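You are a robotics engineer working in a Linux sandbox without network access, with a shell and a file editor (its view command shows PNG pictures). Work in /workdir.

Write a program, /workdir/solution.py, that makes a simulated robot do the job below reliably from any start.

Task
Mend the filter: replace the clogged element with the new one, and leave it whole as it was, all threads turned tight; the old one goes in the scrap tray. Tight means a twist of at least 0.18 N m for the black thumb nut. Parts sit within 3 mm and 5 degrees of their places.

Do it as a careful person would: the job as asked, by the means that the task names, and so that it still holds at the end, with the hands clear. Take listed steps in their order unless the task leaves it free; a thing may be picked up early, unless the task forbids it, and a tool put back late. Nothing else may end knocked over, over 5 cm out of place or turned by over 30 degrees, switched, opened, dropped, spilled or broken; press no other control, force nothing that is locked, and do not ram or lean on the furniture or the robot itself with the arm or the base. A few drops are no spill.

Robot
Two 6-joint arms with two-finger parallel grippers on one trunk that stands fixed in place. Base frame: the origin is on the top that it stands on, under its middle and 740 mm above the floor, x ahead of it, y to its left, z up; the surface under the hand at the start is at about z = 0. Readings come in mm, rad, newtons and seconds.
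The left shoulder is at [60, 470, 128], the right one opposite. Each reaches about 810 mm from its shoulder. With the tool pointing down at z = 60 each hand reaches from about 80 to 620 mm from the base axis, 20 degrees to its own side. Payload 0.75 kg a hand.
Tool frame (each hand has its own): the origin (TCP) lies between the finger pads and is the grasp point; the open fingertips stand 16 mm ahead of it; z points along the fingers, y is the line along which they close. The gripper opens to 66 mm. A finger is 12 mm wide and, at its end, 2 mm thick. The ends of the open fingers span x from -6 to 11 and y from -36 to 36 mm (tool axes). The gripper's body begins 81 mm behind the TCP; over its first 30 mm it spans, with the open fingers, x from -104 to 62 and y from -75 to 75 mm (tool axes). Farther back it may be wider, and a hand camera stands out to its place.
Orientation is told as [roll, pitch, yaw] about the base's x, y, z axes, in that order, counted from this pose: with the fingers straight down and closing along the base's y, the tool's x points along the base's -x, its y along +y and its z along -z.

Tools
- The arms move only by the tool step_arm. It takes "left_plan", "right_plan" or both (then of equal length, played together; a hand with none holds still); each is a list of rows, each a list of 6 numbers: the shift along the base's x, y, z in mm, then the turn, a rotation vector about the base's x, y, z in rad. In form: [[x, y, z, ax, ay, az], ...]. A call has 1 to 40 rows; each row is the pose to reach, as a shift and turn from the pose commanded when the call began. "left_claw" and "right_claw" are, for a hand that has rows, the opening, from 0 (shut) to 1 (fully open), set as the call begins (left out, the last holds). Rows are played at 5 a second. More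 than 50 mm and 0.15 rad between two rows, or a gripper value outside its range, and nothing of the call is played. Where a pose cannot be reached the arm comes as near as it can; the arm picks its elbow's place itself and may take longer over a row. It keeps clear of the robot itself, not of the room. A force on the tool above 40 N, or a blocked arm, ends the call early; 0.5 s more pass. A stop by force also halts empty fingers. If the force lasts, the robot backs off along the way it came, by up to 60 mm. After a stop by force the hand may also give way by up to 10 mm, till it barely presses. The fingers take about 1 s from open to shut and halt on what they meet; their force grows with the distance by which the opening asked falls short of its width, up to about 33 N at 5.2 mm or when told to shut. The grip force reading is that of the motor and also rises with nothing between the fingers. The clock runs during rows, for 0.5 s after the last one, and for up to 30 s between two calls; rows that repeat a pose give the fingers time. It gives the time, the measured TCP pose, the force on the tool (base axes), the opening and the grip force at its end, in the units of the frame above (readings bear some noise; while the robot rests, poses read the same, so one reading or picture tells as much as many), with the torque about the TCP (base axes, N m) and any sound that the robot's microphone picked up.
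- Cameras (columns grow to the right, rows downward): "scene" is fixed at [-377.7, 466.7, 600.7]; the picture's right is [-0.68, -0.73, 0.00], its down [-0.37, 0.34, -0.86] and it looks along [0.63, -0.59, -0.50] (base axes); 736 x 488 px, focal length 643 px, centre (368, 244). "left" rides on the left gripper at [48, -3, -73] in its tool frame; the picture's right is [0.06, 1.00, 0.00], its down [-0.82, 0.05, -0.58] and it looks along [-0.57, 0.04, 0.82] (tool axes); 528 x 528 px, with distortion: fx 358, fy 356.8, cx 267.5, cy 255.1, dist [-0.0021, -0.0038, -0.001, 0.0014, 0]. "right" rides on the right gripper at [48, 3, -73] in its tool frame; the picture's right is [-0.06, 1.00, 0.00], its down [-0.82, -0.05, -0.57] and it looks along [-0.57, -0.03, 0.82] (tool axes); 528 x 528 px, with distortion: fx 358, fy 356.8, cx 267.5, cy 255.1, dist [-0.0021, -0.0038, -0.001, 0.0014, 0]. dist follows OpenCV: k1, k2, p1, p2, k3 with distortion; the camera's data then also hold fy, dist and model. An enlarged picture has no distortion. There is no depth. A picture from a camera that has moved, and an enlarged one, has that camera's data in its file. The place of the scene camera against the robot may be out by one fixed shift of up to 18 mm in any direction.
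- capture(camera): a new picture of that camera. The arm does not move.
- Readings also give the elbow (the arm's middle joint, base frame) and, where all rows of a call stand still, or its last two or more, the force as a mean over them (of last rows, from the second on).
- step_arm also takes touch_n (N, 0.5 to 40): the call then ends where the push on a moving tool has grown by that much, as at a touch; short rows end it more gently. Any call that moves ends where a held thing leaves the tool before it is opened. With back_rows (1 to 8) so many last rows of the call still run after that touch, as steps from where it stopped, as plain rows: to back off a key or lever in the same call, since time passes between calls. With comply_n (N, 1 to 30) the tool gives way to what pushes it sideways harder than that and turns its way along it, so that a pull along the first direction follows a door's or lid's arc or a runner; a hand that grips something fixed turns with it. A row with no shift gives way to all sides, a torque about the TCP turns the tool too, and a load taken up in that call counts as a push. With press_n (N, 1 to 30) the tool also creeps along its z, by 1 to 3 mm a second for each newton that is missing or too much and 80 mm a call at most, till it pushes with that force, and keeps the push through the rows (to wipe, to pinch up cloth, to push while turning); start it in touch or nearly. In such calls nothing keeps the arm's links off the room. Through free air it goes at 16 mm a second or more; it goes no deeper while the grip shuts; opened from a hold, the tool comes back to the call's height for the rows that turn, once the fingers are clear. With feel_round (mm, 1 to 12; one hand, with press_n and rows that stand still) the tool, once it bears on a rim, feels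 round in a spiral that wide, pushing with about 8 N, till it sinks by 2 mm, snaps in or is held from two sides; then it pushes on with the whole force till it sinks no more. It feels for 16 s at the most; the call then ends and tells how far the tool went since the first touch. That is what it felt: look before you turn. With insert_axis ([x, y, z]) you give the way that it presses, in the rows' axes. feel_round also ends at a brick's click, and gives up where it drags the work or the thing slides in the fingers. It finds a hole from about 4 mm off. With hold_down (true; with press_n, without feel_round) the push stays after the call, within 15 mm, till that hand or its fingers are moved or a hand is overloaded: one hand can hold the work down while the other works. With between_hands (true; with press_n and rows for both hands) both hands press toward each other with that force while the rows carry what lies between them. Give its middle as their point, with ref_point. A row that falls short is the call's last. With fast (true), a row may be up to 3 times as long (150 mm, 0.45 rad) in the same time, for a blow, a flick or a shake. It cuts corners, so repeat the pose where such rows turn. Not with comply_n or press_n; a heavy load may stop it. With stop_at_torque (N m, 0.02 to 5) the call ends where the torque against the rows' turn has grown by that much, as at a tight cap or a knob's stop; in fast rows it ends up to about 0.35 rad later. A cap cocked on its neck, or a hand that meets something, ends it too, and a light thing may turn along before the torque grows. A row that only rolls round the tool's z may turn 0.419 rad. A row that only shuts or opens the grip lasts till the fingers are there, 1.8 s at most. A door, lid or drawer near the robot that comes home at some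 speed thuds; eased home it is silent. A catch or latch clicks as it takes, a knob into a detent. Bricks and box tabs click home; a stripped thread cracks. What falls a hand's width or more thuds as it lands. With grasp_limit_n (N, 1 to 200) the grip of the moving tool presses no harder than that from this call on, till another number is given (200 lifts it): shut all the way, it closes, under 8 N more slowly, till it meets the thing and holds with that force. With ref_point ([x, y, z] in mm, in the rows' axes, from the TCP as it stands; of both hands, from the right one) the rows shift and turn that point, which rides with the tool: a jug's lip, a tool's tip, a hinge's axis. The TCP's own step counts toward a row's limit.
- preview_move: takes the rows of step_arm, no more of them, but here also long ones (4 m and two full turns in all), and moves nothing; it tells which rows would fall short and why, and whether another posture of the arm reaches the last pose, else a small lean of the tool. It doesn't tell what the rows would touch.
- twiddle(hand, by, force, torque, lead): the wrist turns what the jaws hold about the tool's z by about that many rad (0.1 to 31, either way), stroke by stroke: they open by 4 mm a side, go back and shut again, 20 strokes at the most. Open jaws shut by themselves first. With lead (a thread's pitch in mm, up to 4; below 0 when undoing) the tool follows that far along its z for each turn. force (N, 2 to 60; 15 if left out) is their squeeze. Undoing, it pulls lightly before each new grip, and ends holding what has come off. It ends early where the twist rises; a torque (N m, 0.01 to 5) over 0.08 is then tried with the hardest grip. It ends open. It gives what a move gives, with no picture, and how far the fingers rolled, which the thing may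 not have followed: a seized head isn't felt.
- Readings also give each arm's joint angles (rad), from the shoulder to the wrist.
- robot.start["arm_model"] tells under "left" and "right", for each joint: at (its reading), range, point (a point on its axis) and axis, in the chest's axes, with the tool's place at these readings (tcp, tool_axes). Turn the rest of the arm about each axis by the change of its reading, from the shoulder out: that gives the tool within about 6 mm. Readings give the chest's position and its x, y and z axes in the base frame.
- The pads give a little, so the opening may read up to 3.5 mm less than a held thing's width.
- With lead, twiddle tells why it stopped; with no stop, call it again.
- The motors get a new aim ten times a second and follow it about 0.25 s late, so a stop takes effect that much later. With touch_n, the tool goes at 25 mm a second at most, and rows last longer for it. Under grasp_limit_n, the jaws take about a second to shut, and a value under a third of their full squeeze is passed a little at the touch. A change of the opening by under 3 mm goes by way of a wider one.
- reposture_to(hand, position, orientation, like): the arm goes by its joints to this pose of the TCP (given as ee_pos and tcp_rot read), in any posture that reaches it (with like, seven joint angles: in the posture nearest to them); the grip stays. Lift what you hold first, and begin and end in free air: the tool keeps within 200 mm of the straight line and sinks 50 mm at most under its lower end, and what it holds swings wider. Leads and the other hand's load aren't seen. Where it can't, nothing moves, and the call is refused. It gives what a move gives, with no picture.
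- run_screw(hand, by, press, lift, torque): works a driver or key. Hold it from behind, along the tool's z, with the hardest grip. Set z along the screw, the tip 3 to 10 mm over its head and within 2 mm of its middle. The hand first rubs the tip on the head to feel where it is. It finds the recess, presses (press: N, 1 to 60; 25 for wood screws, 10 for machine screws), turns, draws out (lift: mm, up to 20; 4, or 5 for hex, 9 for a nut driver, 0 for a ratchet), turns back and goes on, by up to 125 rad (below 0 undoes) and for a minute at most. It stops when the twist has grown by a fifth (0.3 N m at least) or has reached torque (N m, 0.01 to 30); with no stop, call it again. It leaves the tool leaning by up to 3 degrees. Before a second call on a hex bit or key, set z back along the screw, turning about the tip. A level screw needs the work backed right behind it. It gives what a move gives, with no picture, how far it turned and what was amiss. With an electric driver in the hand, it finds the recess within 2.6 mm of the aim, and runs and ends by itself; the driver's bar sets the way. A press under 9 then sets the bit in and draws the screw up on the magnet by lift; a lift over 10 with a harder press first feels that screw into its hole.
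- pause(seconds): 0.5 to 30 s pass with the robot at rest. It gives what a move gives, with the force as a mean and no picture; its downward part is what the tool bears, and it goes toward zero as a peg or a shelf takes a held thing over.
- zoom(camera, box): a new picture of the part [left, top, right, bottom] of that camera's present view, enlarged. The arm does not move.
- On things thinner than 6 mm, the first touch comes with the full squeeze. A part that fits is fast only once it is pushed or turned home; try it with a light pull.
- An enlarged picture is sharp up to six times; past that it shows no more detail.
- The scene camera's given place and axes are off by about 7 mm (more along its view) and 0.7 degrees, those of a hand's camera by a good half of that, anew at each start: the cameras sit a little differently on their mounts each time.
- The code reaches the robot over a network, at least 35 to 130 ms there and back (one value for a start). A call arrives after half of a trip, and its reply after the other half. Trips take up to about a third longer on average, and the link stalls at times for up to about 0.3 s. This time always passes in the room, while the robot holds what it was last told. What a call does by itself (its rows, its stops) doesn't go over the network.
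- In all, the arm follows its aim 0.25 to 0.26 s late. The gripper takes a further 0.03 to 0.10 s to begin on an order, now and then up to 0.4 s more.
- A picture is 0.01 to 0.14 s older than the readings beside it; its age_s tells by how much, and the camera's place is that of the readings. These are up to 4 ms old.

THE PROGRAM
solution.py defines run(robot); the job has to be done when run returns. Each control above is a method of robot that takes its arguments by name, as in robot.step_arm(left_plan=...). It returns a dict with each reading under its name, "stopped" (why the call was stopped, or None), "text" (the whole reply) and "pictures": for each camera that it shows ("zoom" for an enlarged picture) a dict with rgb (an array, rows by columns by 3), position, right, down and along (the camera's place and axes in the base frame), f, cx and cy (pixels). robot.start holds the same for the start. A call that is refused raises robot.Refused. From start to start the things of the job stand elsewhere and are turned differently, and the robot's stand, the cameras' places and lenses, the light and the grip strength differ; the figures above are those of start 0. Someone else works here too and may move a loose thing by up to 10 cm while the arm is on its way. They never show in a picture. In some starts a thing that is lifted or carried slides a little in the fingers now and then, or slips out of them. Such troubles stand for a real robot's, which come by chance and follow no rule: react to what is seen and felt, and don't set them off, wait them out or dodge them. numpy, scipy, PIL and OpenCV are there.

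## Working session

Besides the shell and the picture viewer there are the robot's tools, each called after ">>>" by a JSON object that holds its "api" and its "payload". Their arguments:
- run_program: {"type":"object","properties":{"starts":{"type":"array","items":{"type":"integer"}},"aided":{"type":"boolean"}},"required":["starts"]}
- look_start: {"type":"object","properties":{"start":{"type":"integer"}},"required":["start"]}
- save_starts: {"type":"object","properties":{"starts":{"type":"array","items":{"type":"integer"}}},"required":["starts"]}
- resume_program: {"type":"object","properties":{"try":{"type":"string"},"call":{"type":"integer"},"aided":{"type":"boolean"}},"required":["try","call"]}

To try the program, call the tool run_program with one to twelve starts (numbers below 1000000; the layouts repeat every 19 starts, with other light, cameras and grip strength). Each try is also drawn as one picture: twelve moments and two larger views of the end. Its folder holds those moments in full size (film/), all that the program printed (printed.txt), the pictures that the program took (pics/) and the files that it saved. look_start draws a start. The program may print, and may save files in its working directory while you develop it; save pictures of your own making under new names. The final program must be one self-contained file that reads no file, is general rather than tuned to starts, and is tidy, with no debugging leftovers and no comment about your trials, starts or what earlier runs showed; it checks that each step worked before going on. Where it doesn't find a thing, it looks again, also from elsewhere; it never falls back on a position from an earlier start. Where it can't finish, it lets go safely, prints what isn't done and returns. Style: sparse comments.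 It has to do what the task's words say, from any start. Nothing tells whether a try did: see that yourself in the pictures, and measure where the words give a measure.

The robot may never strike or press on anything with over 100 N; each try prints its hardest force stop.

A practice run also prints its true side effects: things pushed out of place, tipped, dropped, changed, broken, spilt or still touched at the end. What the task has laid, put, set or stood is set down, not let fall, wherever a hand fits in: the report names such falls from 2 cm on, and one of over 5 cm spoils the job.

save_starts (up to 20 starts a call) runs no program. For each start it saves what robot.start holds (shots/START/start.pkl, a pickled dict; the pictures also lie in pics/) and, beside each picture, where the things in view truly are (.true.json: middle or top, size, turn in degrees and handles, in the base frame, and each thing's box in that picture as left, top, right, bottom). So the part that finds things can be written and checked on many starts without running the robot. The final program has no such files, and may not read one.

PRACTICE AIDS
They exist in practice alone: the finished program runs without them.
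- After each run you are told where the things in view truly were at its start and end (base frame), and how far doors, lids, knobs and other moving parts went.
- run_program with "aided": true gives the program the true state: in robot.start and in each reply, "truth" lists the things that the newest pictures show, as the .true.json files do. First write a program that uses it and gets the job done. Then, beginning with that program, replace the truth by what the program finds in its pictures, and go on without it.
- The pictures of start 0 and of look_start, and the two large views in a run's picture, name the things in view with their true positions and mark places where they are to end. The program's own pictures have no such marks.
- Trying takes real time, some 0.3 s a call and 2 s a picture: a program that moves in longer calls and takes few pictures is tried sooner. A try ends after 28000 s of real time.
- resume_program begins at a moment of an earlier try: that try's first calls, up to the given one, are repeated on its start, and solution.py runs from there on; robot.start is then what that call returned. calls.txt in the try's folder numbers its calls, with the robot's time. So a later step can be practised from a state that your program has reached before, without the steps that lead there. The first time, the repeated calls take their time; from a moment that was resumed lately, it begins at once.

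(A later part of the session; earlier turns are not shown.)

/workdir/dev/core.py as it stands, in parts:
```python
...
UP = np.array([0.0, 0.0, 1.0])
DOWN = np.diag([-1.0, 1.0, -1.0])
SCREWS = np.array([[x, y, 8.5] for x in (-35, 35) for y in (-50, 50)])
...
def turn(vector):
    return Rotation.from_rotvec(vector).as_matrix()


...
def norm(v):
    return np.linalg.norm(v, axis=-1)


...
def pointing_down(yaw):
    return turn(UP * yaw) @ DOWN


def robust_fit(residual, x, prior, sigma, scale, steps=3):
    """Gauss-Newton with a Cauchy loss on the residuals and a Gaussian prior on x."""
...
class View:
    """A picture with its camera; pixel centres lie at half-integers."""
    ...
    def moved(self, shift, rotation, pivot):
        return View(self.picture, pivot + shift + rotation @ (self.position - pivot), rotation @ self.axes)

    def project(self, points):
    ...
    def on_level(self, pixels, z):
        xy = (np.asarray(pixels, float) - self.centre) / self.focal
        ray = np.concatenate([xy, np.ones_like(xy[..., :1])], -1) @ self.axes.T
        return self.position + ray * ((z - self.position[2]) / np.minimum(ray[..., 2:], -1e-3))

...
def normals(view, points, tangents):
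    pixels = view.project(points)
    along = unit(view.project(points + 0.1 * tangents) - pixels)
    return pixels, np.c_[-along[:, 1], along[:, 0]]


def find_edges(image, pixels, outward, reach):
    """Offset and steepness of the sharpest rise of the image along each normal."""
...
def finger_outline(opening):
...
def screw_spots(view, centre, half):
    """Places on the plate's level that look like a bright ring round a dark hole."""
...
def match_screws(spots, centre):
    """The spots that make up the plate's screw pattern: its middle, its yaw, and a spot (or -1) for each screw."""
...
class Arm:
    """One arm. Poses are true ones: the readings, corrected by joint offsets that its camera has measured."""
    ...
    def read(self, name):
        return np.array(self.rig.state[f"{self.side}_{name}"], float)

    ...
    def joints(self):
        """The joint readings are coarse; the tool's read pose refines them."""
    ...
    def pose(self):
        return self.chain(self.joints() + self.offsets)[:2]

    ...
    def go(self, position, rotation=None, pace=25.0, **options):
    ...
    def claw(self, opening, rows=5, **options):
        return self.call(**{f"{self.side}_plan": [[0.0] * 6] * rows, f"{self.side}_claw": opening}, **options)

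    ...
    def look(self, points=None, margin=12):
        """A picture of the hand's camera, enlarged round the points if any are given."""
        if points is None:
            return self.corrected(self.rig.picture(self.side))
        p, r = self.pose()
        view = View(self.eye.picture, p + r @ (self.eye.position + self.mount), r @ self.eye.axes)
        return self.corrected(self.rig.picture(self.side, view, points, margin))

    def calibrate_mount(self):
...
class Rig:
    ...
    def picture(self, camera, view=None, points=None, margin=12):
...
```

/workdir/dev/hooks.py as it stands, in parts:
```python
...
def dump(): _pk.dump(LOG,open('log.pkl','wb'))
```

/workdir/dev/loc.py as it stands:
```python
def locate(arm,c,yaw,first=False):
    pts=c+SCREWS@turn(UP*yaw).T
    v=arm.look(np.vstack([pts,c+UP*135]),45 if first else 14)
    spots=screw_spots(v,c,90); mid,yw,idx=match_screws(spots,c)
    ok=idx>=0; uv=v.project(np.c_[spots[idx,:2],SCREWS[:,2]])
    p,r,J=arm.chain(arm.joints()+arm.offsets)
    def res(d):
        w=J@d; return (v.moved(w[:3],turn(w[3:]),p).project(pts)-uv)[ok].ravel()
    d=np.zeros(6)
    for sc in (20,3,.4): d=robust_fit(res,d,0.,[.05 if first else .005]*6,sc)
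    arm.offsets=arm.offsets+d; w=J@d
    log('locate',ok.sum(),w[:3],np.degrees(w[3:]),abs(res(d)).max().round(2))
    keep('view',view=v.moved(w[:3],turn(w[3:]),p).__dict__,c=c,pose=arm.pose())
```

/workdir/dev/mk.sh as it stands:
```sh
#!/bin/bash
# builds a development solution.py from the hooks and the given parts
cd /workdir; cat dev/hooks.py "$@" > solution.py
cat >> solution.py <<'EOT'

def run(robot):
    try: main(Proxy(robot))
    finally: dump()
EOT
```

View /workdir/pics/m1.png

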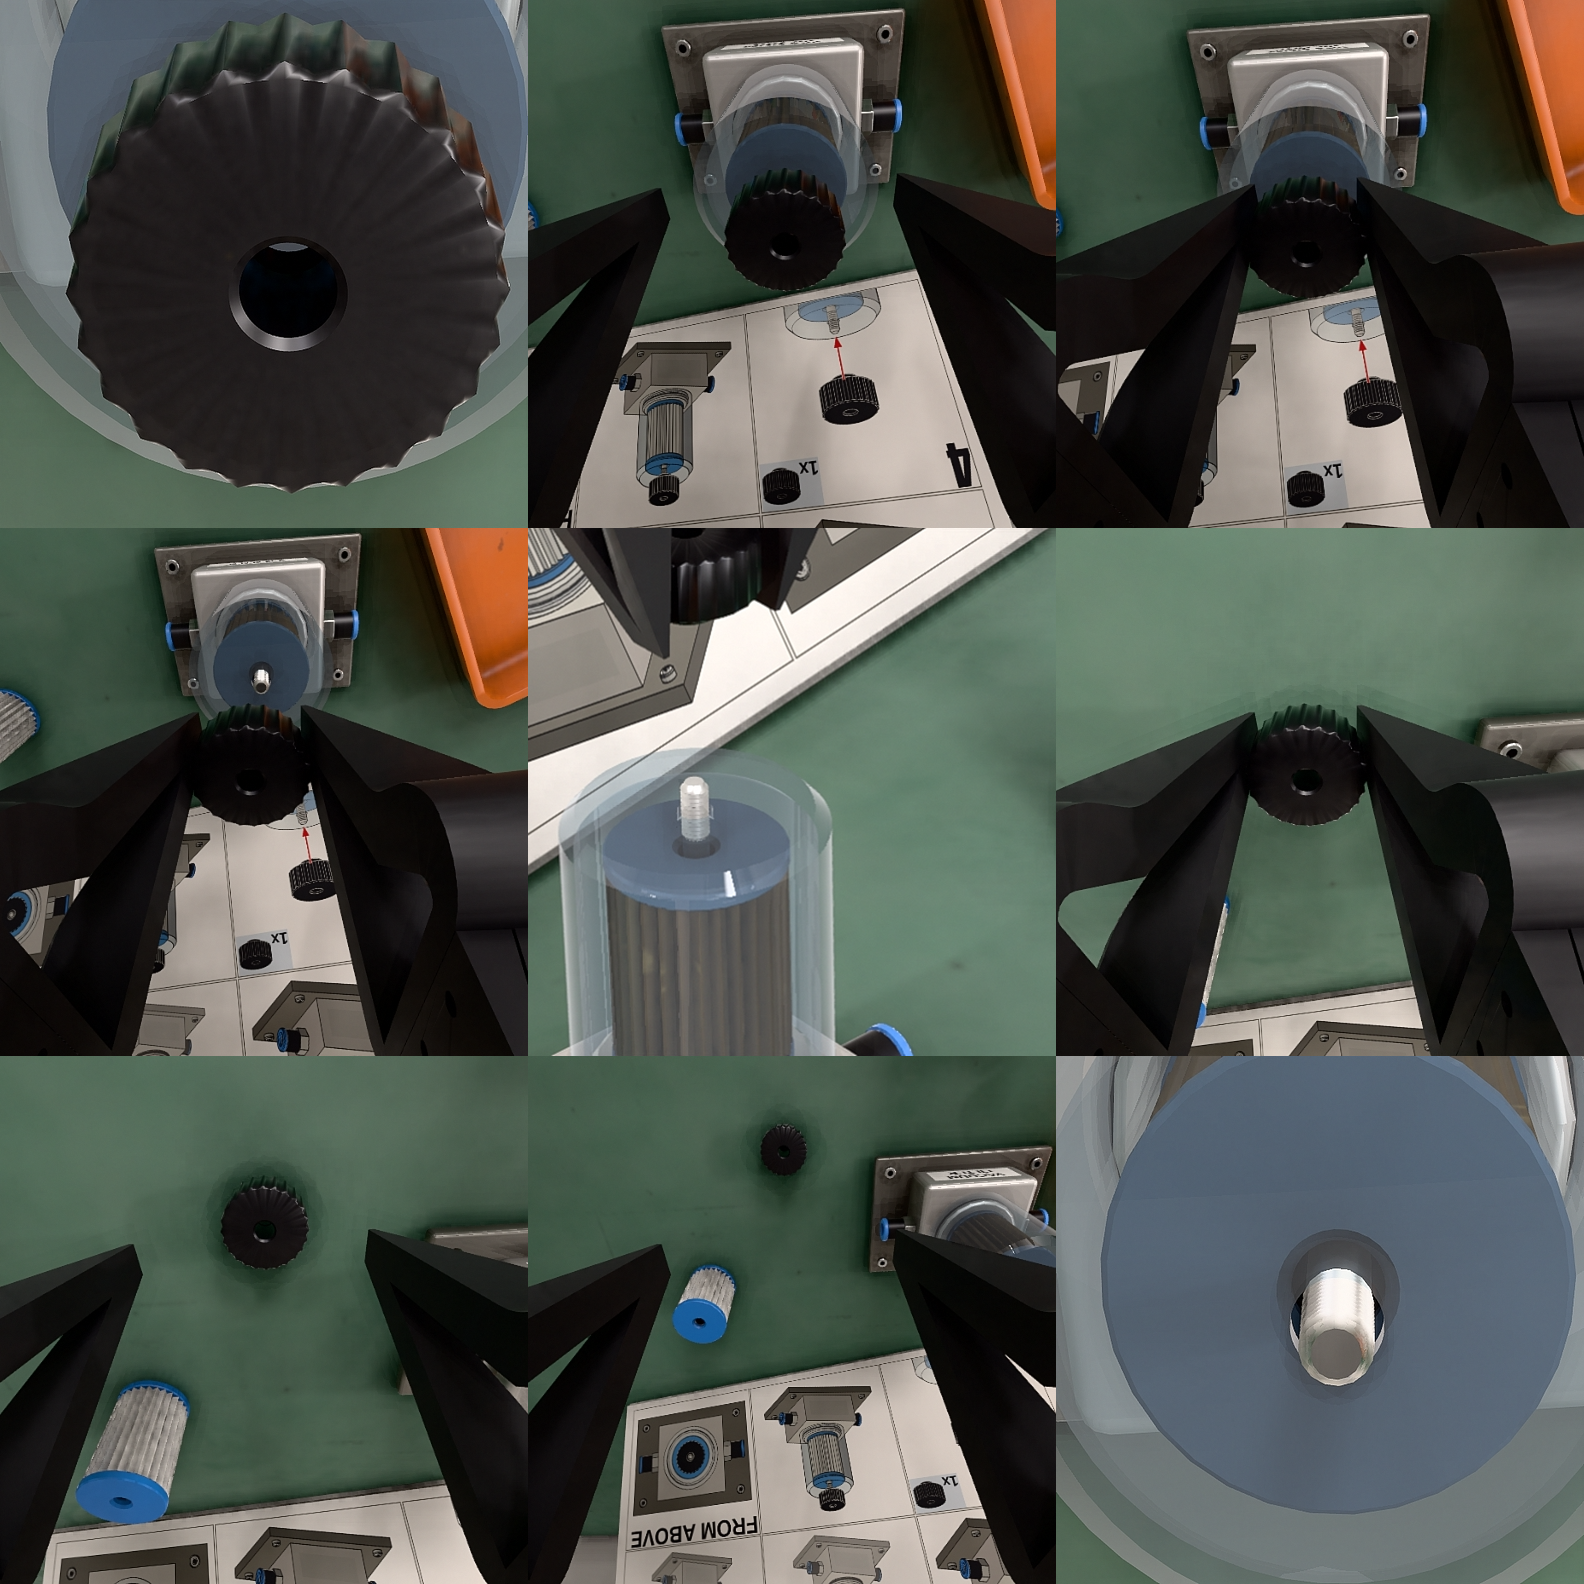

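View /workdir/pics/m.png

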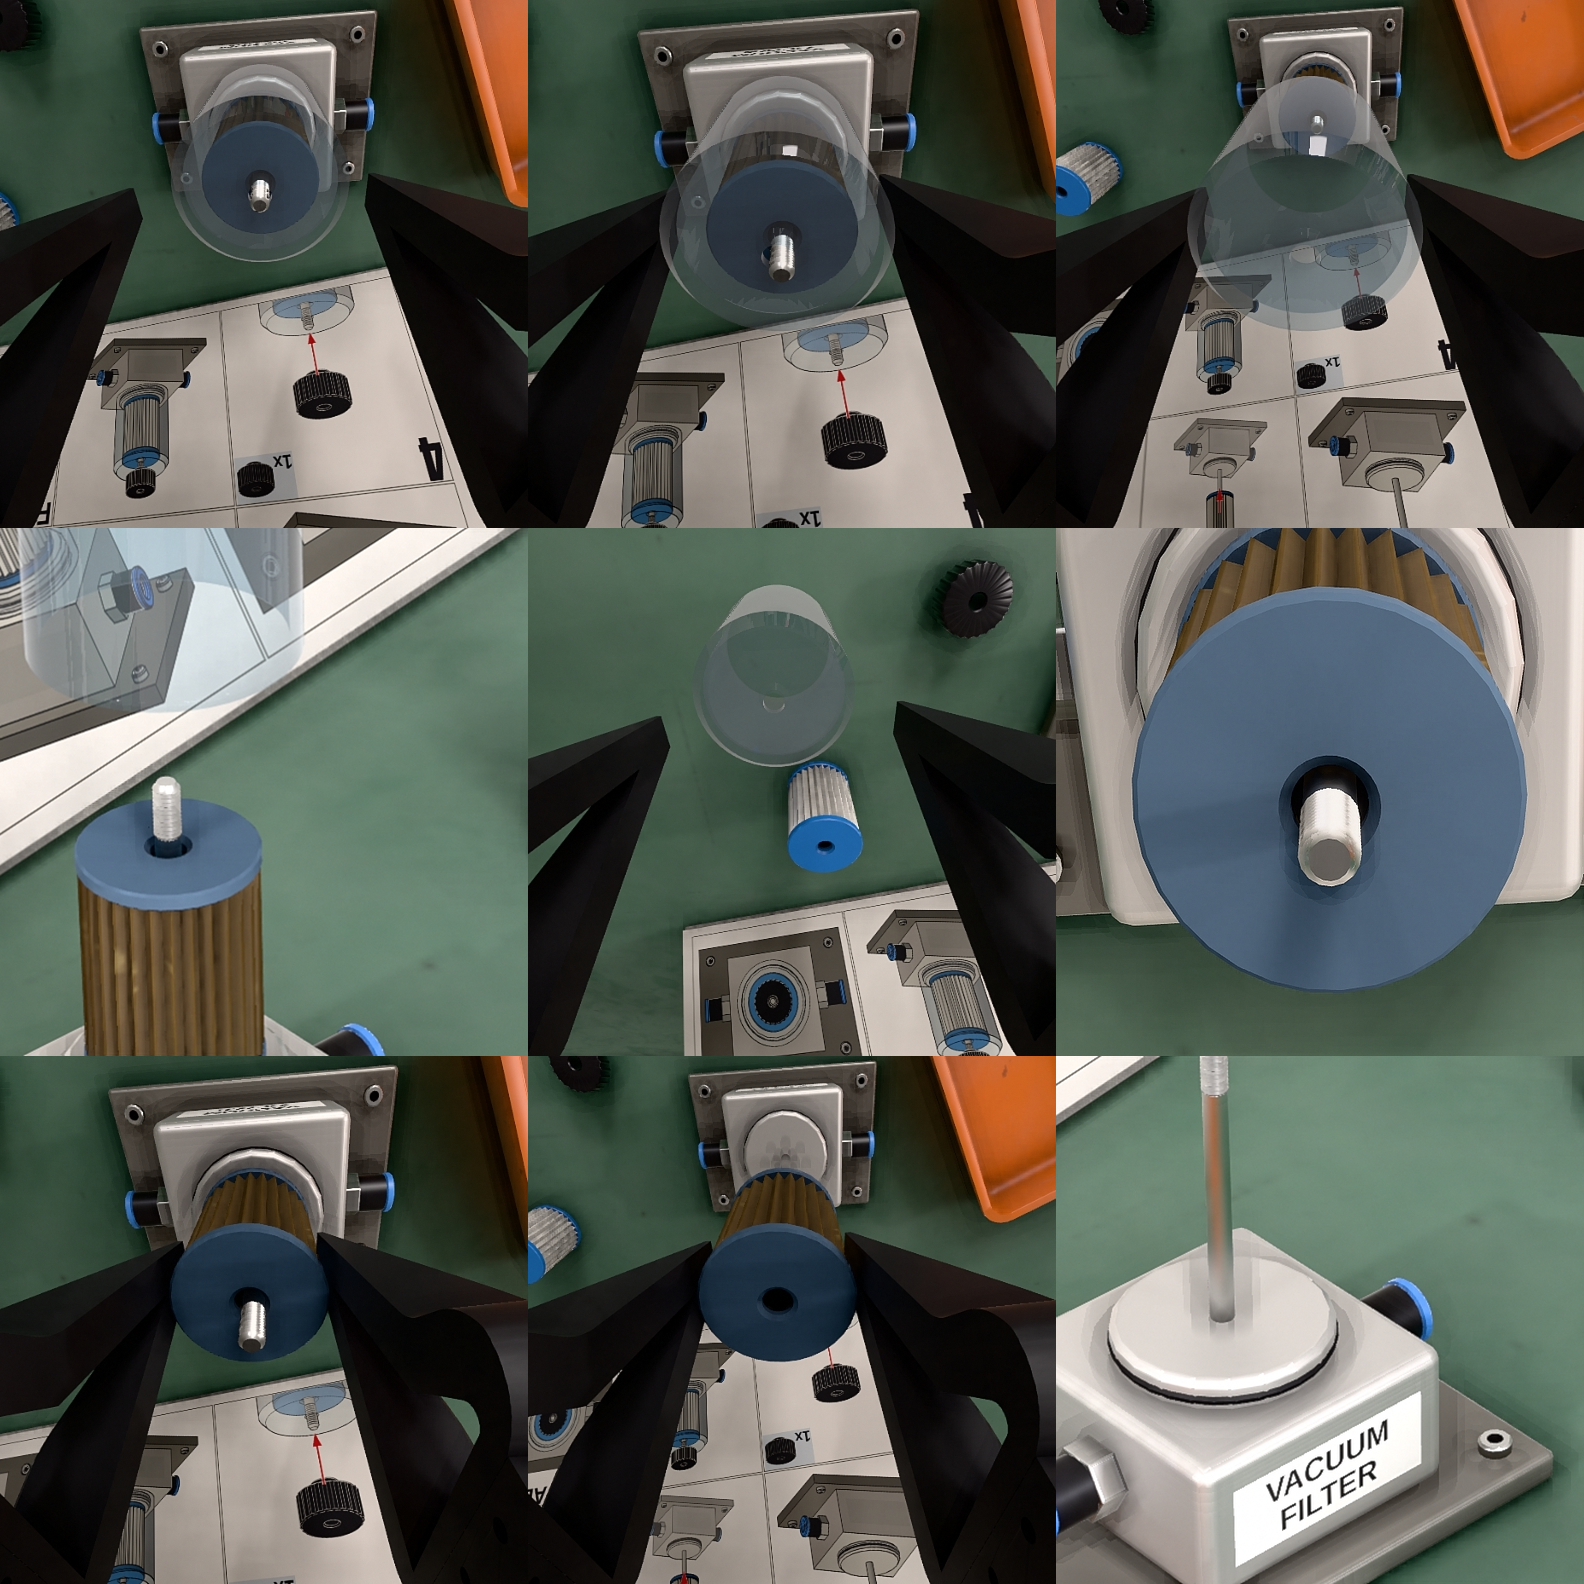

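```bash
cd /workdir; cat > dev/ana.py <<'E'
import pickle,sys,numpy as np
np.set_printoptions(suppress=True,linewidth=200,precision=2)
def log(*a): print(*a)
def keep(*a,**k): pass
exec(open('/workdir/dev/core.py').read())
def load(run): return pickle.load(open(f'/workdir/runs/{run}/log.pkl','rb'))
def mkview(d):
    v=View.__new__(View); v.__dict__.update(d); return v
def pnp(v,c,sig=(3,3,3,.03,.03,.03),extra=None):
    pts=c+SCREWS
    spots=screw_spots(v,c,90); m=match_screws(spots,c)
    if m is None: return None
    idx=m[2]; ok=idx>=0; uv=v.project(np.c_[spots[idx,:2],SCREWS[:,2]])
    res=lambda d:(v.moved(d[:3],turn(d[3:]),v.position).project(pts)-uv)[ok].ravel()
    d=np.zeros(6)
    for sc in (5,1,.3): d=robust_fit(res,d,0.,sig,sc)
    return v.moved(d[:3],turn(d[3:]),v.position),d,ok.sum(),abs(res(d)).max()
E
cat > /tmp/a.py <<'E'
exec(open('/workdir/dev/ana.py').read())
L=load('009_start0'); c=np.array([205,-10,0.])
for tag,k in L:
    if tag=='step_arm': last=k['res']
    if tag=='view' and 'name' in k:
        v=mkview(k['view']); p,r=k['pose']
        if norm(p[:2]-c[:2])>20 or 'dist' not in v.picture: continue
        o=pnp(v,c,(.7,.7,.7,.003,.003,.003))
        if o is None: continue
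        w,d,n,e=o
        # shift of a point at screws level and at the tcp
        f=lambda x:w.position+w.axes@v.axes.T@(x-v.position)-x
        print(f"{k['name']:18}",p,'tcp corr',f(p),'at plate',f(c),np.degrees(d[3:]),n,round(e,2),last['right_ft_force'],last['right_moment'])
E
python /tmp/a.py
```

```text
at nut             [204.97  -9.88 134.82] tcp corr [ 0.2   0.05 -0.33] at plate [ 0.24  0.2  -0.33] [ 0.06 -0.02 -0.08] 4 0.26 [-0.3, 0.9, 3.0] [-0.26, -0.03, -0.02]
nut gripped        [202.9   -8.84 133.31] tcp corr [ 0.13 -0.19 -0.15] at plate [ 0.16 -0.14 -0.15] [ 0.02 -0.01 -0.06] 4 0.28 [1.4, 2.1, 5.1] [-0.06, 0.08, -0.01]
nut lifted         [206.37 -10.49 173.44] tcp corr [ 0.05 -0.02  0.  ] at plate [0.11 0.07 0.01] [ 0.03 -0.02 -0.05] 4 0.18 [0.3, 1.8, -4.0] [0.27, -0.02, 0.01]
bowl on rod near   [204.55 -10.23 138.73] tcp corr [ 0.17 -0.11  0.05] at plate [ 0.29 -0.04  0.04] [ 0.03 -0.04 -0.1 ] 4 0.32 [-1.0, -2.8, 0.9] [-0.25, -0.01, -0.02]
at bowl            [204.74 -10.53 105.31] tcp corr [0.06 0.1  0.09] at plate [0.11 0.26 0.09] [ 0.09 -0.03 -0.14] 4 0.32 [3.4, 10.7, -0.9] [0.16, -0.13, 0.0]
bowl gripped       [203.9   -9.65 105.14] tcp corr [ 0.29  0.13 -0.08] at plate [ 0.32  0.25 -0.1 ] [ 0.07 -0.02 -0.15] 3 0.16 [3.4, 13.3, -0.4] [-0.06, 0.02, -0.02]
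bowl lifted        [206.    -8.74 216.4 ] tcp corr [-0.22 -0.27  0.02] at plate [-0.36 -0.38  0.01] [-0.03  0.04 -0.06] 4 0.49 [-4.2, -12.7, -5.5] [0.24, -0.04, 0.05]
element near       [204.98 -10.83 138.86] tcp corr [-0.09 -0.17  0.19] at plate [-0.05 -0.15  0.2 ] [ 0.01 -0.01 -0.07] 4 0.26 [-1.8, -7.4, -3.6] [0.22, -0.09, 0.0]
element gripped    [204.33  -9.53 100.27] tcp corr [ 0.34 -0.08 -0.02] at plate [ 0.43 -0.07 -0.01] [ 0.   -0.05 -0.08] 2 0.06 [-2.0, -3.9, 0.3] [0.08, -0.06, 0.02]
element lifted     [206.01  -7.03 198.34] tcp corr [-0.01 -0.19 -0.12] at plate [-0.   -0.26 -0.13] [-0.02  0.01 -0.01] 4 0.18 [-3.9, -11.7, -5.6] [0.21, -0.07, 0.01]
```

```bash
cd /workdir; cat >> dev/ana.py <<'E'
from PIL import Image
def circle(c,r,n=60,a0=0,a1=360,axes=np.eye(3)):
    a=np.radians(np.linspace(a0,a1,n,endpoint=False)); return c+r*np.c_[np.cos(a),np.sin(a),0*a]@axes.T
def overlay(v,ptsets,box=None,size=760,gamma=.7):
    if box is None:
        P=v.project(np.vstack(ptsets)); m=(P.min(0)+P.max(0))/2; h=(P.max(0)-P.min(0)).max()/2+12
    else: m,h=np.array(box[:2]),box[2]
    s=size/(2*h); M=np.array([[s,0,-s*(m[0]-h-.5)-.5],[0,s,-s*(m[1]-h-.5)-.5]])
    im=cv2.warpAffine((255*(v.rgb/255.)**gamma).astype(np.uint8),M,(size,size),flags=cv2.INTER_CUBIC)
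    for k,p in enumerate(ptsets):
        for u in (v.project(p)-m+h)*s-.5: cv2.circle(im,(int(u[0]*16),int(u[1]*16)),20,[(255,0,0),(255,255,0),(0,255,255),(255,0,255),(0,255,0)][k%5],-1,cv2.LINE_AA,4)
    return im
def save(ims,cols,out='/workdir/pics/m.png'):
    ims=list(ims)
    while len(ims)%cols: ims.append(ims[0]*0)
    Image.fromarray(np.vstack([np.hstack(ims[i:i+cols]) for i in range(0,len(ims),cols)])).save(out)
def named(run): return {k['name']:k for t,k in load(run) if t=='view' and 'name' in k}
E
cat > /tmp/a.py <<'E'
exec(open('/workdir/dev/ana.py').read())
N=named('009_start0'); c=np.array([205,-10,0.]); ims=[]
for name,z,rs in (('at nut',141,(14.5,3.8)),('nut gripped',141,(14.5,3.8)),('nut lifted',None,(14.5,3.8)),('at bowl',116,(28.5,3.7)),('element gripped',107,(19.5,5)),('element lifted',None,(19.5,5))):
    k=N[name]; v=mkview(k['view']); p,r=k['pose']
    ctr=c+UP*z if z else p+UP*7.5+[1,0,0]
    ims.append(overlay(v,[circle(ctr,rr) for rr in rs]+[p+finger_outline(float(k['opening']))[0]@r.T],(264,220,150),520))
save(ims,3)
E
python /tmp/a.py
```

```text
(no output)
```

View /workdir/pics/m.png

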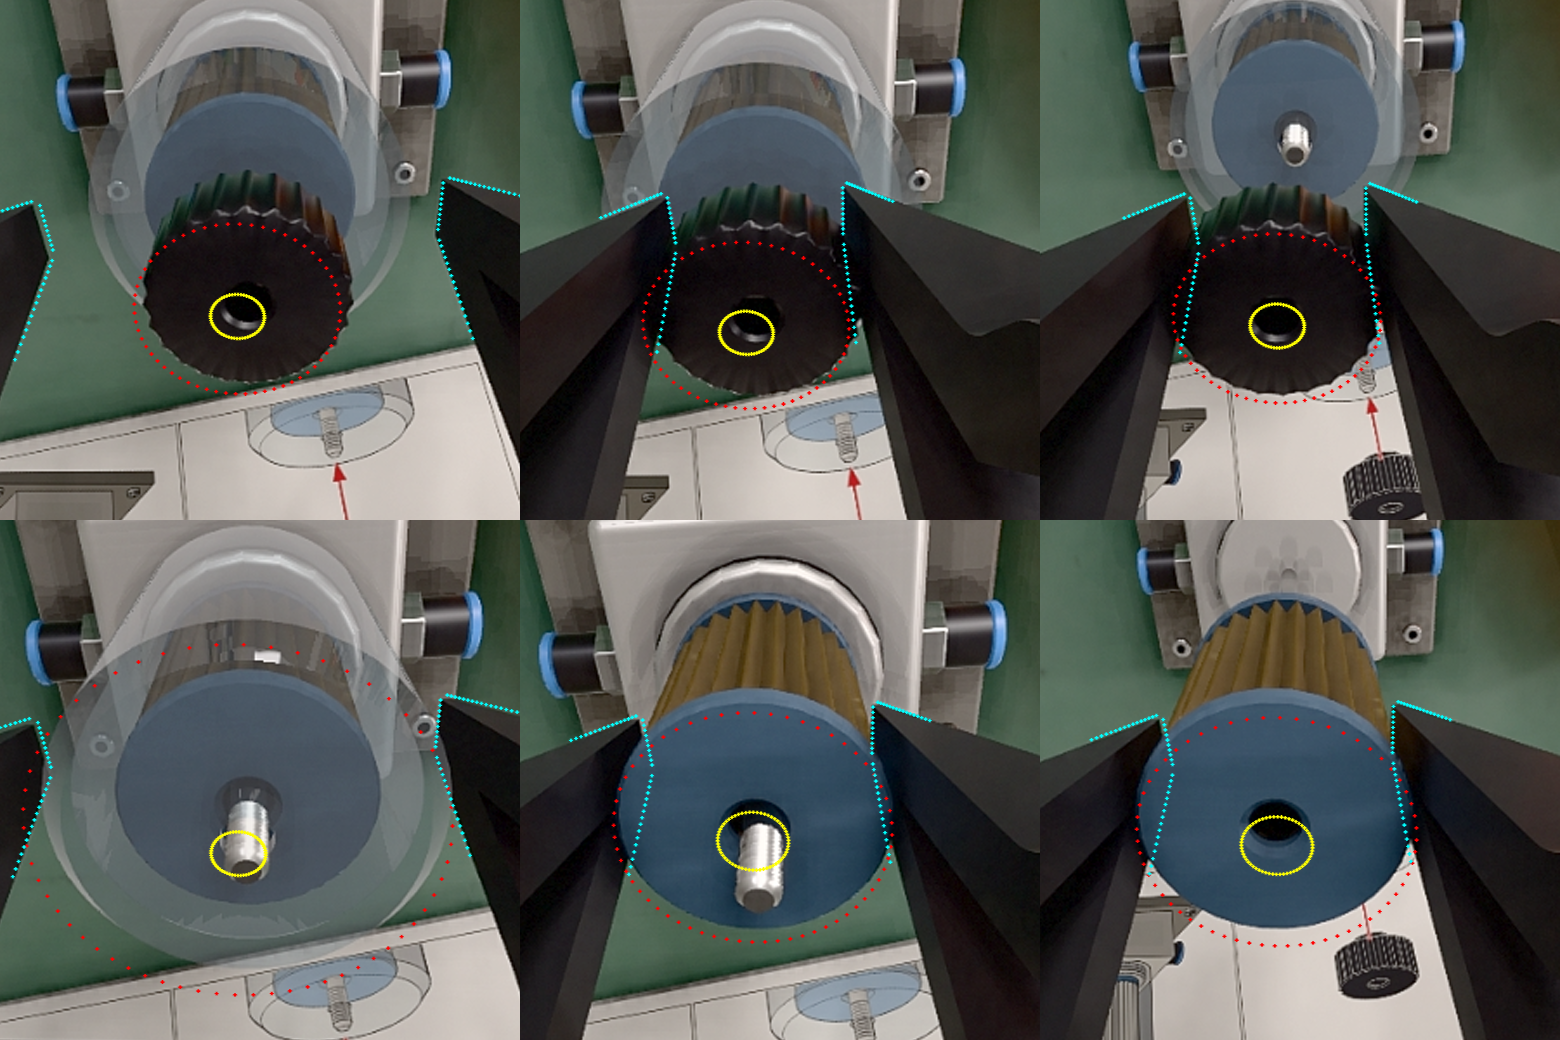

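```bash
cd /workdir; cat > dev/devutil.py <<'E'
class Dev:
    def __init__(s,robot):
        s.robot=robot; s.rig=Rig(robot); s.R=Arm(s.rig,'right'); s.L=Arm(s.rig,'left')
        s.S=View(robot.capture(camera='scene')['pictures']['scene'])
    def tr(s): return [(t['name'][:5],t['centre'],t['yaw'],t['tilt']) for t in s.robot.truth if t['name'][:5] in('black','clear','clogg','eleme')]
    def state(s,tag,R=None):
        R=R or s.R; p,Q=R.pose(); log('#',s.robot.n,tag,p,Q[:2,2]*57.3,'q5',R.joints()[5].round(2),'F',R.read('ft_force'),R.read('moment'),R.read('opening'),s.tr(),s.rig.state['stopped'],s.rig.state['t'])
    def shot(s,tag,pts=None,m=10,R=None):
        R=R or s.R; v=R.look(pts,m); keep('view',view=v.__dict__,name=tag,pose=R.pose(),opening=R.read('opening'),truth=s.robot.truth,q=R.joints(),offsets=R.offsets,mount=R.mount); s.state(tag,R)
    def scene(s,p,h=40): s.rig.picture('scene',s.S,np.array([p-UP*h,p+UP*h]),10); log('scene',s.robot.n)
E
cat > dev/exp4.py <<'E'
def main(robot):
    D=Dev(robot); R=D.R; c=np.array([205,-10,0.])
    n=np.array([120,-280,0.])
    R.go(R.pose()[0]+[0,0,5]); R.go(n+[5,-4,200],DOWN); R.go(n+[5,-4,70],DOWN); R.go(n+[5,-4,44],DOWN,pace=4,touch_n=14); R.claw(1,4); R.go(n+[5,-4,200],DOWN); D.state('parked')
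    R.go(c+[0,0,250],DOWN); R.calibrate_mount(); locate(R,c,0,True)
    for i,(off,yaw) in enumerate((([0,0,200],0),([0,0,150],0),([30,0,160],0),([40,20,200],0),([0,0,180],1.2),([0,0,150],1.2),([0,0,180],-1.2),([0,0,150],-1.2),([0,0,150],0))):
        R.go(c+off,pointing_down(yaw))
        D.shot(f'{i} all',np.vstack([c+SCREWS,c+UP*124]),14); D.shot(f'{i} tip',np.array([c+UP*124]),10); D.shot(f'{i} full')
        if i in(1,5):
            for j in range(4): D.shot(f'{i} s{j}',c+SCREWS[j:j+1],10)
E
dev/mk.sh dev/core.py dev/loc.py dev/devutil.py dev/exp4.py; tail -4 runs/009_start0/calls.txt
```

```text
276 313.8 s step_arm
277 313.8 s capture
278 313.9 s zoom
279 313.9 s zoom
```

>>> {"api": "resume_program", "payload": {"try": "009_start0", "call": 277, "aided": true}}

```text
start 0: the program ran to its end; ended at 358 s after 54 calls; force stops 0; side effects: none; picture: runs/010_start0/film.png
truly, at the start (base frame, mm): element middle [258.0, -204.0, 28.0], turned 82.0 degrees; clear filter bowl middle [205.0, -10.0, 80.0], turned -90.0 degrees; black thumb nut middle [205.0, -10.0, 126.0], turned -90.0 degrees; clogged element middle [205.0, -10.0, 79.0], turned -90.0 degrees; scrap tray top [161.0, 153.0, 4.0], turned -62.0 degrees; filter leaflet middle [457.0, -102.0, 133.0], turned -79.0 degrees; scrap tray middle [161.0, 153.0, 18.0], turned -62.0 degrees
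truly, at the end (base frame, mm): element middle [258.0, -204.0, 28.0], turned 82.0 degrees; clear filter bowl middle [169.0, -222.0, 36.0], turned -89.0 degrees; black thumb nut middle [150.0, -133.0, 10.0], turned 73.0 degrees; clogged element middle [113.0, -284.0, 28.0], turned -96.0 degrees; scrap tray top [161.0, 153.0, 4.0], turned -62.0 degrees; scrap tray middle [161.0, 153.0, 18.0], turned -62.0 degrees; filter leaflet middle [457.0, -102.0, 133.0], turned -79.0 degrees
0.19 -0.02 -0.02] 65.6 [('eleme', [258.0, -204.0, 28.0], 82.0, 0), ('clear', [169.0, -222.0, 36.0], -89.0, 0), ('black', [150.0, -133.0, 10.0], 73.0, 0), ('clogg', [113.0, -284.0, 28.0], -96.0, 0)] None 352.0
# 45 6 tip [203.01  -9.78 189.32] [ 0.28 -2.26] q5 2.42 F [-0.4 -0.8 -0.2] [-0.19 -0.02 -0.02] 65.6 [('eleme', [258.0, -204.0, 28.0], 82.0, 0), ('clear', [169.0, -222.0, 36.0], -89.0, 0), ('black', [150.0, -133.0, 10.0], 73.0, 0), ('clogg', [113.0, -284.0, 28.0], -96.0, 0)] None 352.0
# 46 6 full [203.01  -9.78 189.32] [ 0.28 -2.26] q5 2.42 F [-0.4 -0.8 -0.2] [-0.19 -0.02 -0.02] 65.6 [('eleme', [258.0, -204.0, 28.0], 82.0, 0), ('clear', [169.0, -222.0, 36.0], -89.0, 0), ('black', [150.0, -133.0, 10.0], 73.0, 0), ('clogg', [113.0, -284.0, 28.0], -96.0, 0)] None 352.0
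# 48 7 all [204.2   -9.33 141.77] [-0.14 -0.95] q5 2.43 F [ 3.7 13.2  1.6] [-0.22 -0.06  0.02] 65.6 [('eleme', [258.0, -204.0, 28.0], 82.0, 0), ('clear', [169.0, -222.0, 36.0], -89.0, 0), ('black', [150.0, -133.0, 10.0], 73.0, 0), ('clogg', [113.0, -284.0, 28.0], -96.0, 0)] None 353.3
# 49 7 tip [204.2   -9.33 141.77] [-0.14 -0.95] q5 2.43 F [ 3.7 13.2  1.6] [-0.22 -0.06  0.02] 65.6 [('eleme', [258.0, -204.0, 28.0], 82.0, 0), ('clear', [169.0, -222.0, 36.0], -89.0, 0), ('black', [150.0, -133.0, 10.0], 73.0, 0), ('clogg', [113.0, -284.0, 28.0], -96.0, 0)] None 353.3
# 50 7 full [204.2   -9.33 141.77] [-0.14 -0.95] q5 2.43 F [ 3.7 13.2  1.6] [-0.22 -0.06  0.02] 65.6 [('eleme', [258.0, -204.0, 28.0], 82.0, 0), ('clear', [169.0, -222.0, 36.0], -89.0, 0), ('black', [150.0, -133.0, 10.0], 73.0, 0), ('clogg', [113.0, -284.0, 28.0], -96.0, 0)] None 353.3
# 52 8 all [205.45 -11.37 150.13] [-1.84 -0.59] q5 1.21 F [ 0.4  1.4 -1.9] [-0.16  0.04  0.01] 65.6 [('eleme', [258.0, -204.0, 28.0], 82.0, 0), ('clear', [169.0, -222.0, 36.0], -89.0, 0), ('black', [150.0, -133.0, 10.0], 73.0, 0), ('clogg', [113.0, -284.0, 28.0], -96.0, 0)] None 358.2
# 53 8 tip [205.45 -11.37 150.13] [-1.84 -0.59] q5 1.21 F [ 0.4  1.4 -1.9] [-0.16  0.04  0.01] 65.6 [('eleme', [258.0, -204.0, 28.0], 82.0, 0), ('clear', [169.0, -222.0, 36.0], -89.0, 0), ('black', [150.0, -133.0, 10.0], 73.0, 0), ('clogg', [113.0, -284.0, 28.0], -96.0, 0)] None 358.2
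# 54 8 full [205.45 -11.37 150.13] [-1.84 -0.59] q5 1.21 F [ 0.4  1.4 -1.9] [-0.16  0.04  0.01] 65.6 [('eleme', [258.0, -204.0, 28.0], 82.0, 0), ('clear', [169.0, -222.0, 36.0], -89.0, 0), ('black', [150.0, -133.0, 10.0], 73.0, 0), ('clogg', [113.0, -284.0, 28.0], -96.0, 0)] None 358.2
```

```bash
cd /workdir; cat > /tmp/a.py <<'E'
exec(open('/workdir/dev/ana.py').read())
N=named('010_start0'); c=np.array([205,-10,0.]); ims=[]
for name in ('0 all','1 all','5 all','1 tip','5 tip','3 tip','1 s0','1 s3','5 s1'):
    k=N[name]; v=mkview(k['view']); print(name,v.focal,v.centre,v.size)
    ims.append(overlay(v,[circle(c+UP*124,2,20),circle(c+UP*51,3,20),np.vstack([circle(c+s,1.8,12) for s in SCREWS]),circle(c+UP*51,23.5)],(264,264,264),520,1))
save(ims,3)
E
python /tmp/a.py
```

```text
0 all [997.9 997.9] [278.7 714.7] [528 528]
1 all [862.7 862.7] [285.2 600.5] [528 528]
5 all [752. 752.] [299.4 538.5] [528 528]
1 tip [2140.9 2140.9] [327.1 600.6] [528 528]
5 tip [2140.9 2140.9] [345.  594.4] [528 528]
3 tip [2130.5 2130.5] [ 751.2 1519.3] [528 528]
1 s0 [2128.5 2128.5] [ 882.  1506.6] [528 528]
1 s3 [2140.9 2140.9] [-198.6  809.8] [528 528]
5 s1 [2142.9 2142.9] [-181.1  822.4] [528 528]
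```

View /workdir/pics/m.png

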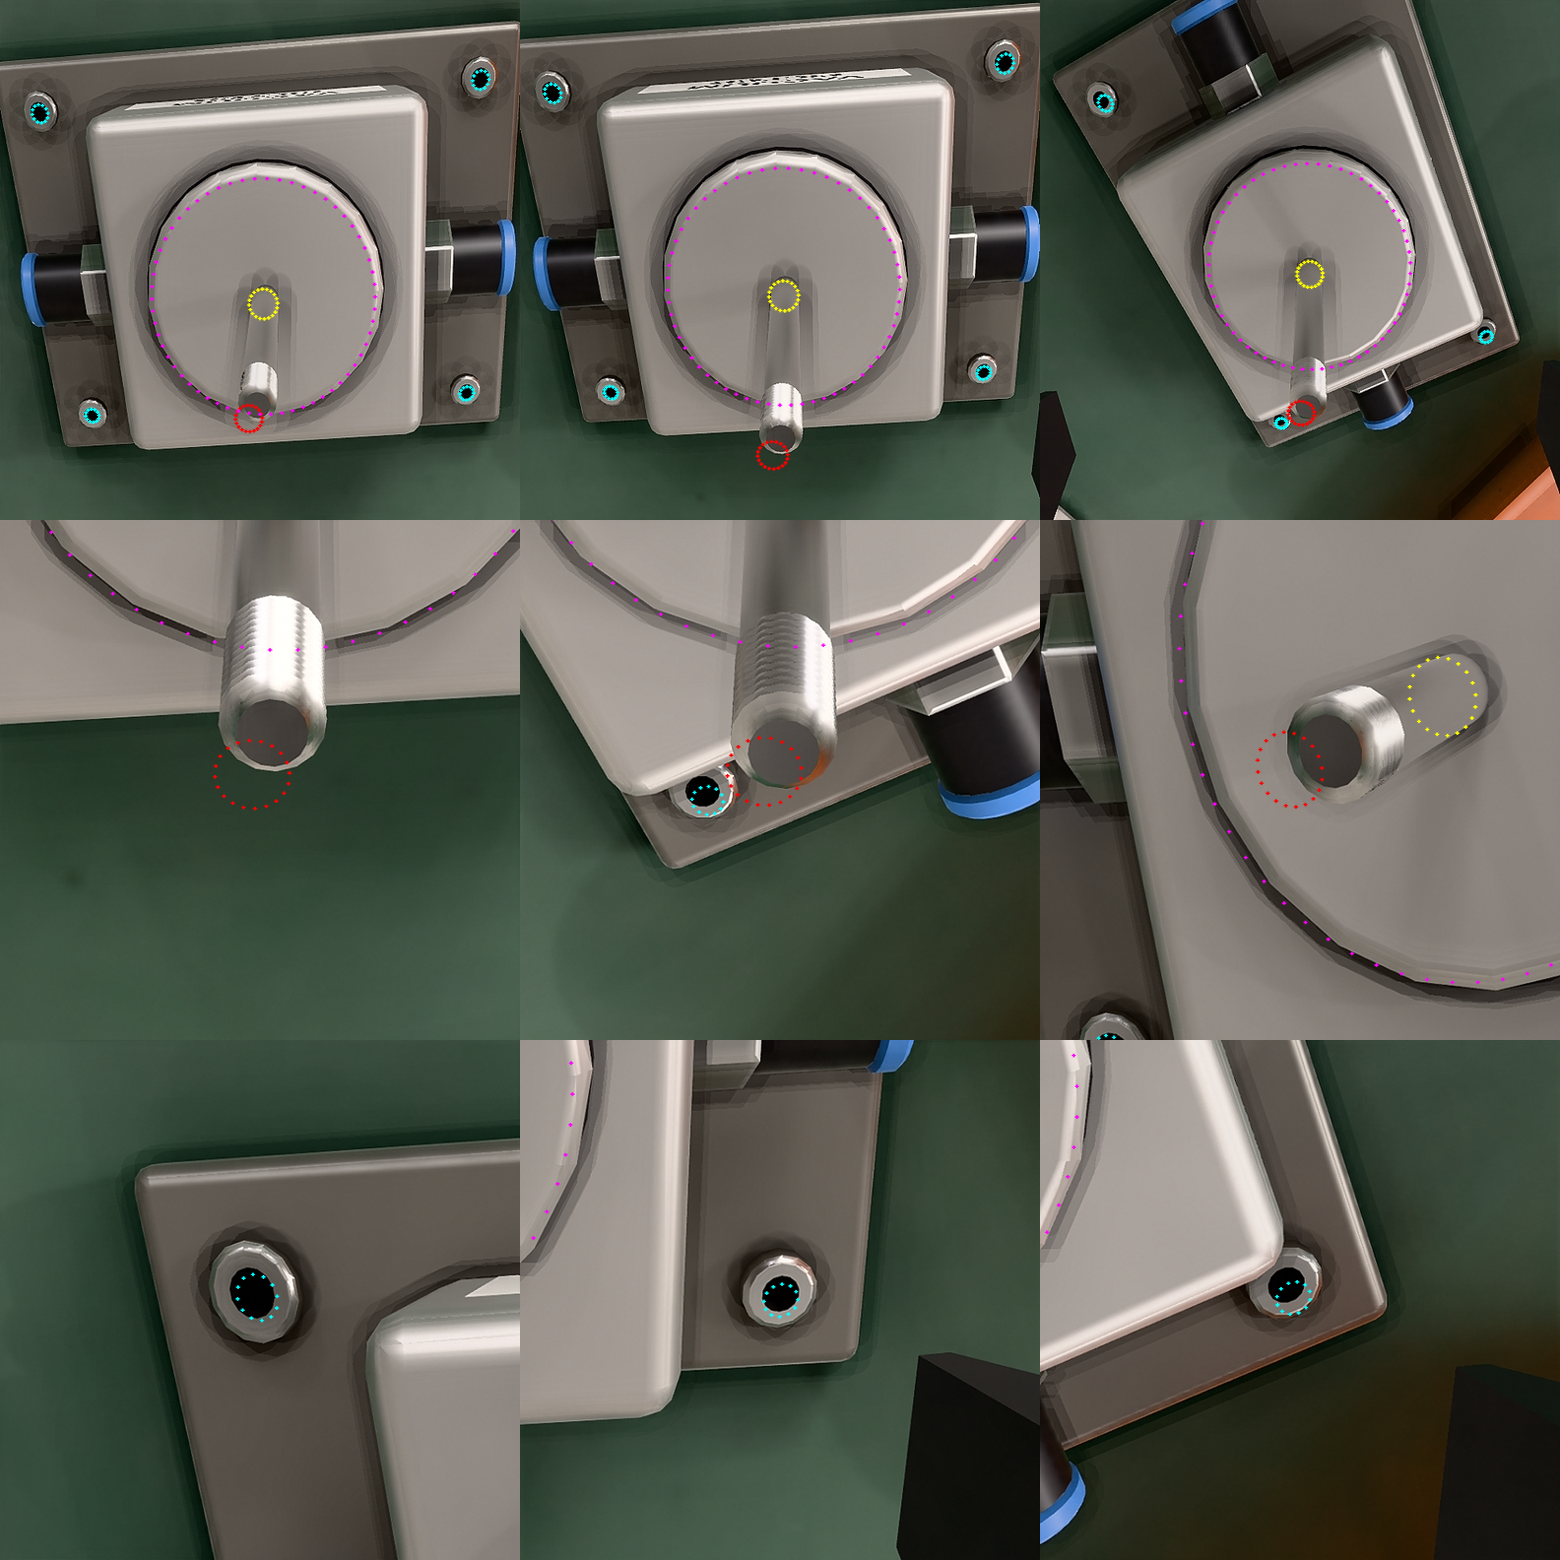

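```bash
cd /workdir; cat > /tmp/a.py <<'E'
exec(open('/workdir/dev/ana.py').read())
from scipy.optimize import least_squares
N=named('010_start0'); c=np.array([205,-10,0.]); ims=[]
def disc(v,ctr,r,half=5,step=.05):
    plan,grid=v.plan(ctr,half,step); g=cv2.GaussianBlur(plan.mean(2),(0,0),1.0)
    a=np.radians(np.arange(0,360,6)); n=np.c_[np.cos(a),np.sin(a)]
    best=None
    S=np.zeros(g.shape)
    for u in n:
        sh=lambda rr:ndimage.shift(g,-u*rr/step,order=1,mode='nearest')
        S+=np.clip(sh(r+.2)-sh(r-.2),-10,25)
    i=np.unravel_index(S.argmax(),S.shape); x=np.r_[grid[i][:2],r]
    for _ in range(2):
        P=np.c_[x[:2]+x[2]*n,np.full(len(n),ctr[2])]; px,out=normals(v,P,np.c_[-n[:,1],n[:,0],0*a])
        sg=np.sign(((px-px.mean(0))*out).sum(1))[:,None]; out=out*sg
        off,st=find_edges(v.rgb.mean(2),px,out,3); W=v.on_level(px+off[:,None]*out,ctr[2]); ok=st>2
        x=least_squares(lambda x:(norm(W[ok,:2]-x[:2])-x[2]),x,loss='cauchy',f_scale=.04).x
    return np.r_[x[:2],ctr[2]],x[2]
obs=[]
for i in range(9):
    va,vt=mkview(N[f'{i} all']['view']),mkview(N[f'{i} tip']['view'])
    T,r=disc(vt,c+UP*123,1.95)
    O=[(vt,4,vt.project(T))]
    spots=screw_spots(va,c,90); m=match_screws(spots,c)
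    for j in range(4):
        if m[2][j]>=0 and spots[m[2][j],2]>.85:
            O.append((va,j,va.project(np.r_[spots[m[2][j],:2],8.5])))
        if f'{i} s{j}' in N:
            vs=mkview(N[f'{i} s{j}']['view']); S,rs=disc(vs,c+SCREWS[j],1.8,3); print('   ',j,S-c-SCREWS[j],rs,spots[m[2][j]]-np.r_[(c+SCREWS[j])[:2],0])
    print(i,T-c,r,len(O)); obs.append(O)
pickle.dump([[(v.__dict__,j,u) for v,j,u in O] for O in obs],open('/tmp/obs.pkl','wb'))
E
python /tmp/a.py
cat > /tmp/b.py <<'E'
exec(open('/workdir/dev/ana.py').read())
from scipy.optimize import least_squares
c=np.array([205,-10,0.]); obs=[[(mkview(v),j,u) for v,j,u in O] for O in pickle.load(open('/tmp/obs.pkl','rb'))]
def run(free,label,ps=3):
    def res(x):
        g=x[:6]*free; pts=np.vstack([c+SCREWS,c+UP*123+g[:3]]); out=[x[:6]*1e-3]
        for O,d in zip(obs,x[12:].reshape(-1,6)):
            for v,j,u in O:
                D=x[6:12]+d
                w=v.moved(D[:3],turn(D[3:]/200),c+UP*125); w.focal=v.focal*(1+g[3]/100); w.centre=v.centre+g[4:6]*v.focal/358
                out.append((w.project(pts[j])-u)/v.focal*358/.1)
            out.append(d/ps)
        return np.concatenate(out)
    s=least_squares(res,np.zeros(12+6*len(obs))); x=s.x
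    print(label,'cost',s.cost.round(1),x[:6]*free,x[6:12]); 
    if ps>1: print(x[12:].reshape(-1,6))
run(np.array([0,0,1,0,0,0]),'tipz')
run(np.array([1,1,1,0,0,0]),'tipxyz')
run(np.array([0,0,1,1,1,1]),'lens')
run(np.array([1,1,1,1,1,1]),'all')
E
python /tmp/b.py
```

```text
0 [ -1.6    1.38 123.  ] 1.9564693306577654 5
    0 [-0.36 -0.38  0.  ] 1.9663252782924665 [-0.2  -0.39  0.93]
    1 [-0.67 -0.29  0.  ] 1.9470487823546576 [-0.43 -0.35  0.93]
    2 [-0.17 -0.22  0.  ] 1.958254855754632 [ 0.   -0.3   0.97]
    3 [-0.74 -0.07  0.  ] 1.9448332050442745 [-0.55 -0.18  0.96]
1 [ -1.89   1.17 123.  ] 1.9400690861661658 5
2 [ -1.28   1.53 123.  ] 1.9348439150987475 3
3 [ -0.77   2.49 123.  ] 1.9612050336206124 3
4 [ -0.42  -0.34 123.  ] 1.9674620206119493 4
    0 [-3. -3.  0.] 1.8 [69.97 98.72  0.89]
    1 [ 0.24 -1.73  0.  ] 1.9314210328894075 [ 0.26 -1.64  0.91]
    2 [ 0.67 -1.07  0.  ] 1.966082131690394 [ 0.64 -1.06  0.95]
    3 [ 0.03 -1.37  0.  ] 1.9435215241618566 [-0.03 -1.28  0.89]
5 [ -1.16  -0.05 123.  ] 2.0092014380186622 4
6 [ -0.67   2.7  123.  ] 1.957183223167846 4
7 [ -1.1    2.98 123.  ] 1.9438408328775578 4
8 [ -2.11   1.24 123.  ] 1.9356419048759894 5
tipz cost 3.9 [ 0.    0.   -3.04 -0.   -0.    0.  ] [ 0.58 -1.38 -0.17  2.18  0.99 -0.12]
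[[ 0.06  0.12  0.16  0.1  -0.46  0.16]
 [-0.05  0.32  0.08 -0.04 -0.64 -0.21]
 [ 0.21 -0.07  0.15 -0.04 -0.29  0.01]
 [ 0.05 -0.69 -0.45 -0.21 -0.28  0.41]
 [-0.6   0.7   0.21  1.33  0.56  0.1 ]
 [-0.06  0.07  0.09  1.9   0.3  -0.11]
 [-0.15 -0.33  0.02 -1.56  0.81  0.08]
 [ 0.27 -0.35 -0.37 -1.46  0.68 -0.24]
 [ 0.28  0.25  0.1  -0.02 -0.69 -0.19]]
tipxyz cost 3.7 [-0.17  0.12 -2.63 -0.   -0.   -0.  ] [ 0.49 -1.29 -0.16  2.03  0.85 -0.14]
[[ 0.1   0.13  0.15  0.09 -0.39  0.17]
 [ 0.05  0.33  0.07 -0.05 -0.47 -0.21]
 [ 0.19 -0.07  0.11 -0.05 -0.33 -0.01]
 [-0.01 -0.75 -0.51 -0.11 -0.4   0.42]
 [-0.64  0.84  0.26  1.1   0.52  0.05]
 [-0.08  0.25  0.16  1.61  0.31 -0.18]
 [-0.2  -0.45  0.02 -1.38  0.72  0.13]
 [ 0.22 -0.53 -0.35 -1.19  0.61 -0.17]
 [ 0.36  0.25  0.09 -0.03 -0.56 -0.18]]
lens cost 2.9 [ 0.    0.   -2.46 -1.   -0.14 -2.5 ] [ 0.95 -1.5  -2.85  2.27  1.7  -0.13]
[[ 0.23  0.08 -0.13  0.08 -0.15  0.14]
 [ 0.38  0.32  0.23 -0.04  0.07 -0.22]
 [ 0.14 -0.05  0.28 -0.07 -0.46  0.01]
 [-0.21 -0.94 -0.65  0.19 -0.77  0.49]
 [-0.71  1.38  0.05  0.2   0.31  0.13]
 [-0.04  0.97  0.26  0.48  0.23 -0.11]
 [-0.43 -0.89 -0.18 -0.68  0.43  0.02]
 [ 0.02 -1.11 -0.08 -0.12  0.38 -0.24]
 [ 0.61  0.24  0.21 -0.03 -0.03 -0.21]]
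all cost 1.8 [ 1.05  0.11 -4.24 -2.17 -0.14 -5.64] [ 1.86 -1.38 -6.15  2.08  3.47 -0.17]
[[ 0.15  0.08 -0.42  0.06 -0.15  0.12]
 [ 0.28  0.35  0.45 -0.04 -0.05 -0.23]
 [ 0.16 -0.02  0.71 -0.03 -0.36 -0.02]
 [-0.16 -0.85 -0.63  0.13 -0.6   0.46]
 [-0.69  1.23 -0.19  0.13  0.33  0.5 ]
 [ 0.    0.84  0.32  0.5   0.15  0.33]
 [-0.34 -0.86 -0.62 -0.67  0.38 -0.31]
 [ 0.11 -1.02 -0.01 -0.05  0.31 -0.63]
 [ 0.49  0.25  0.4  -0.04 -0.03 -0.22]]
```

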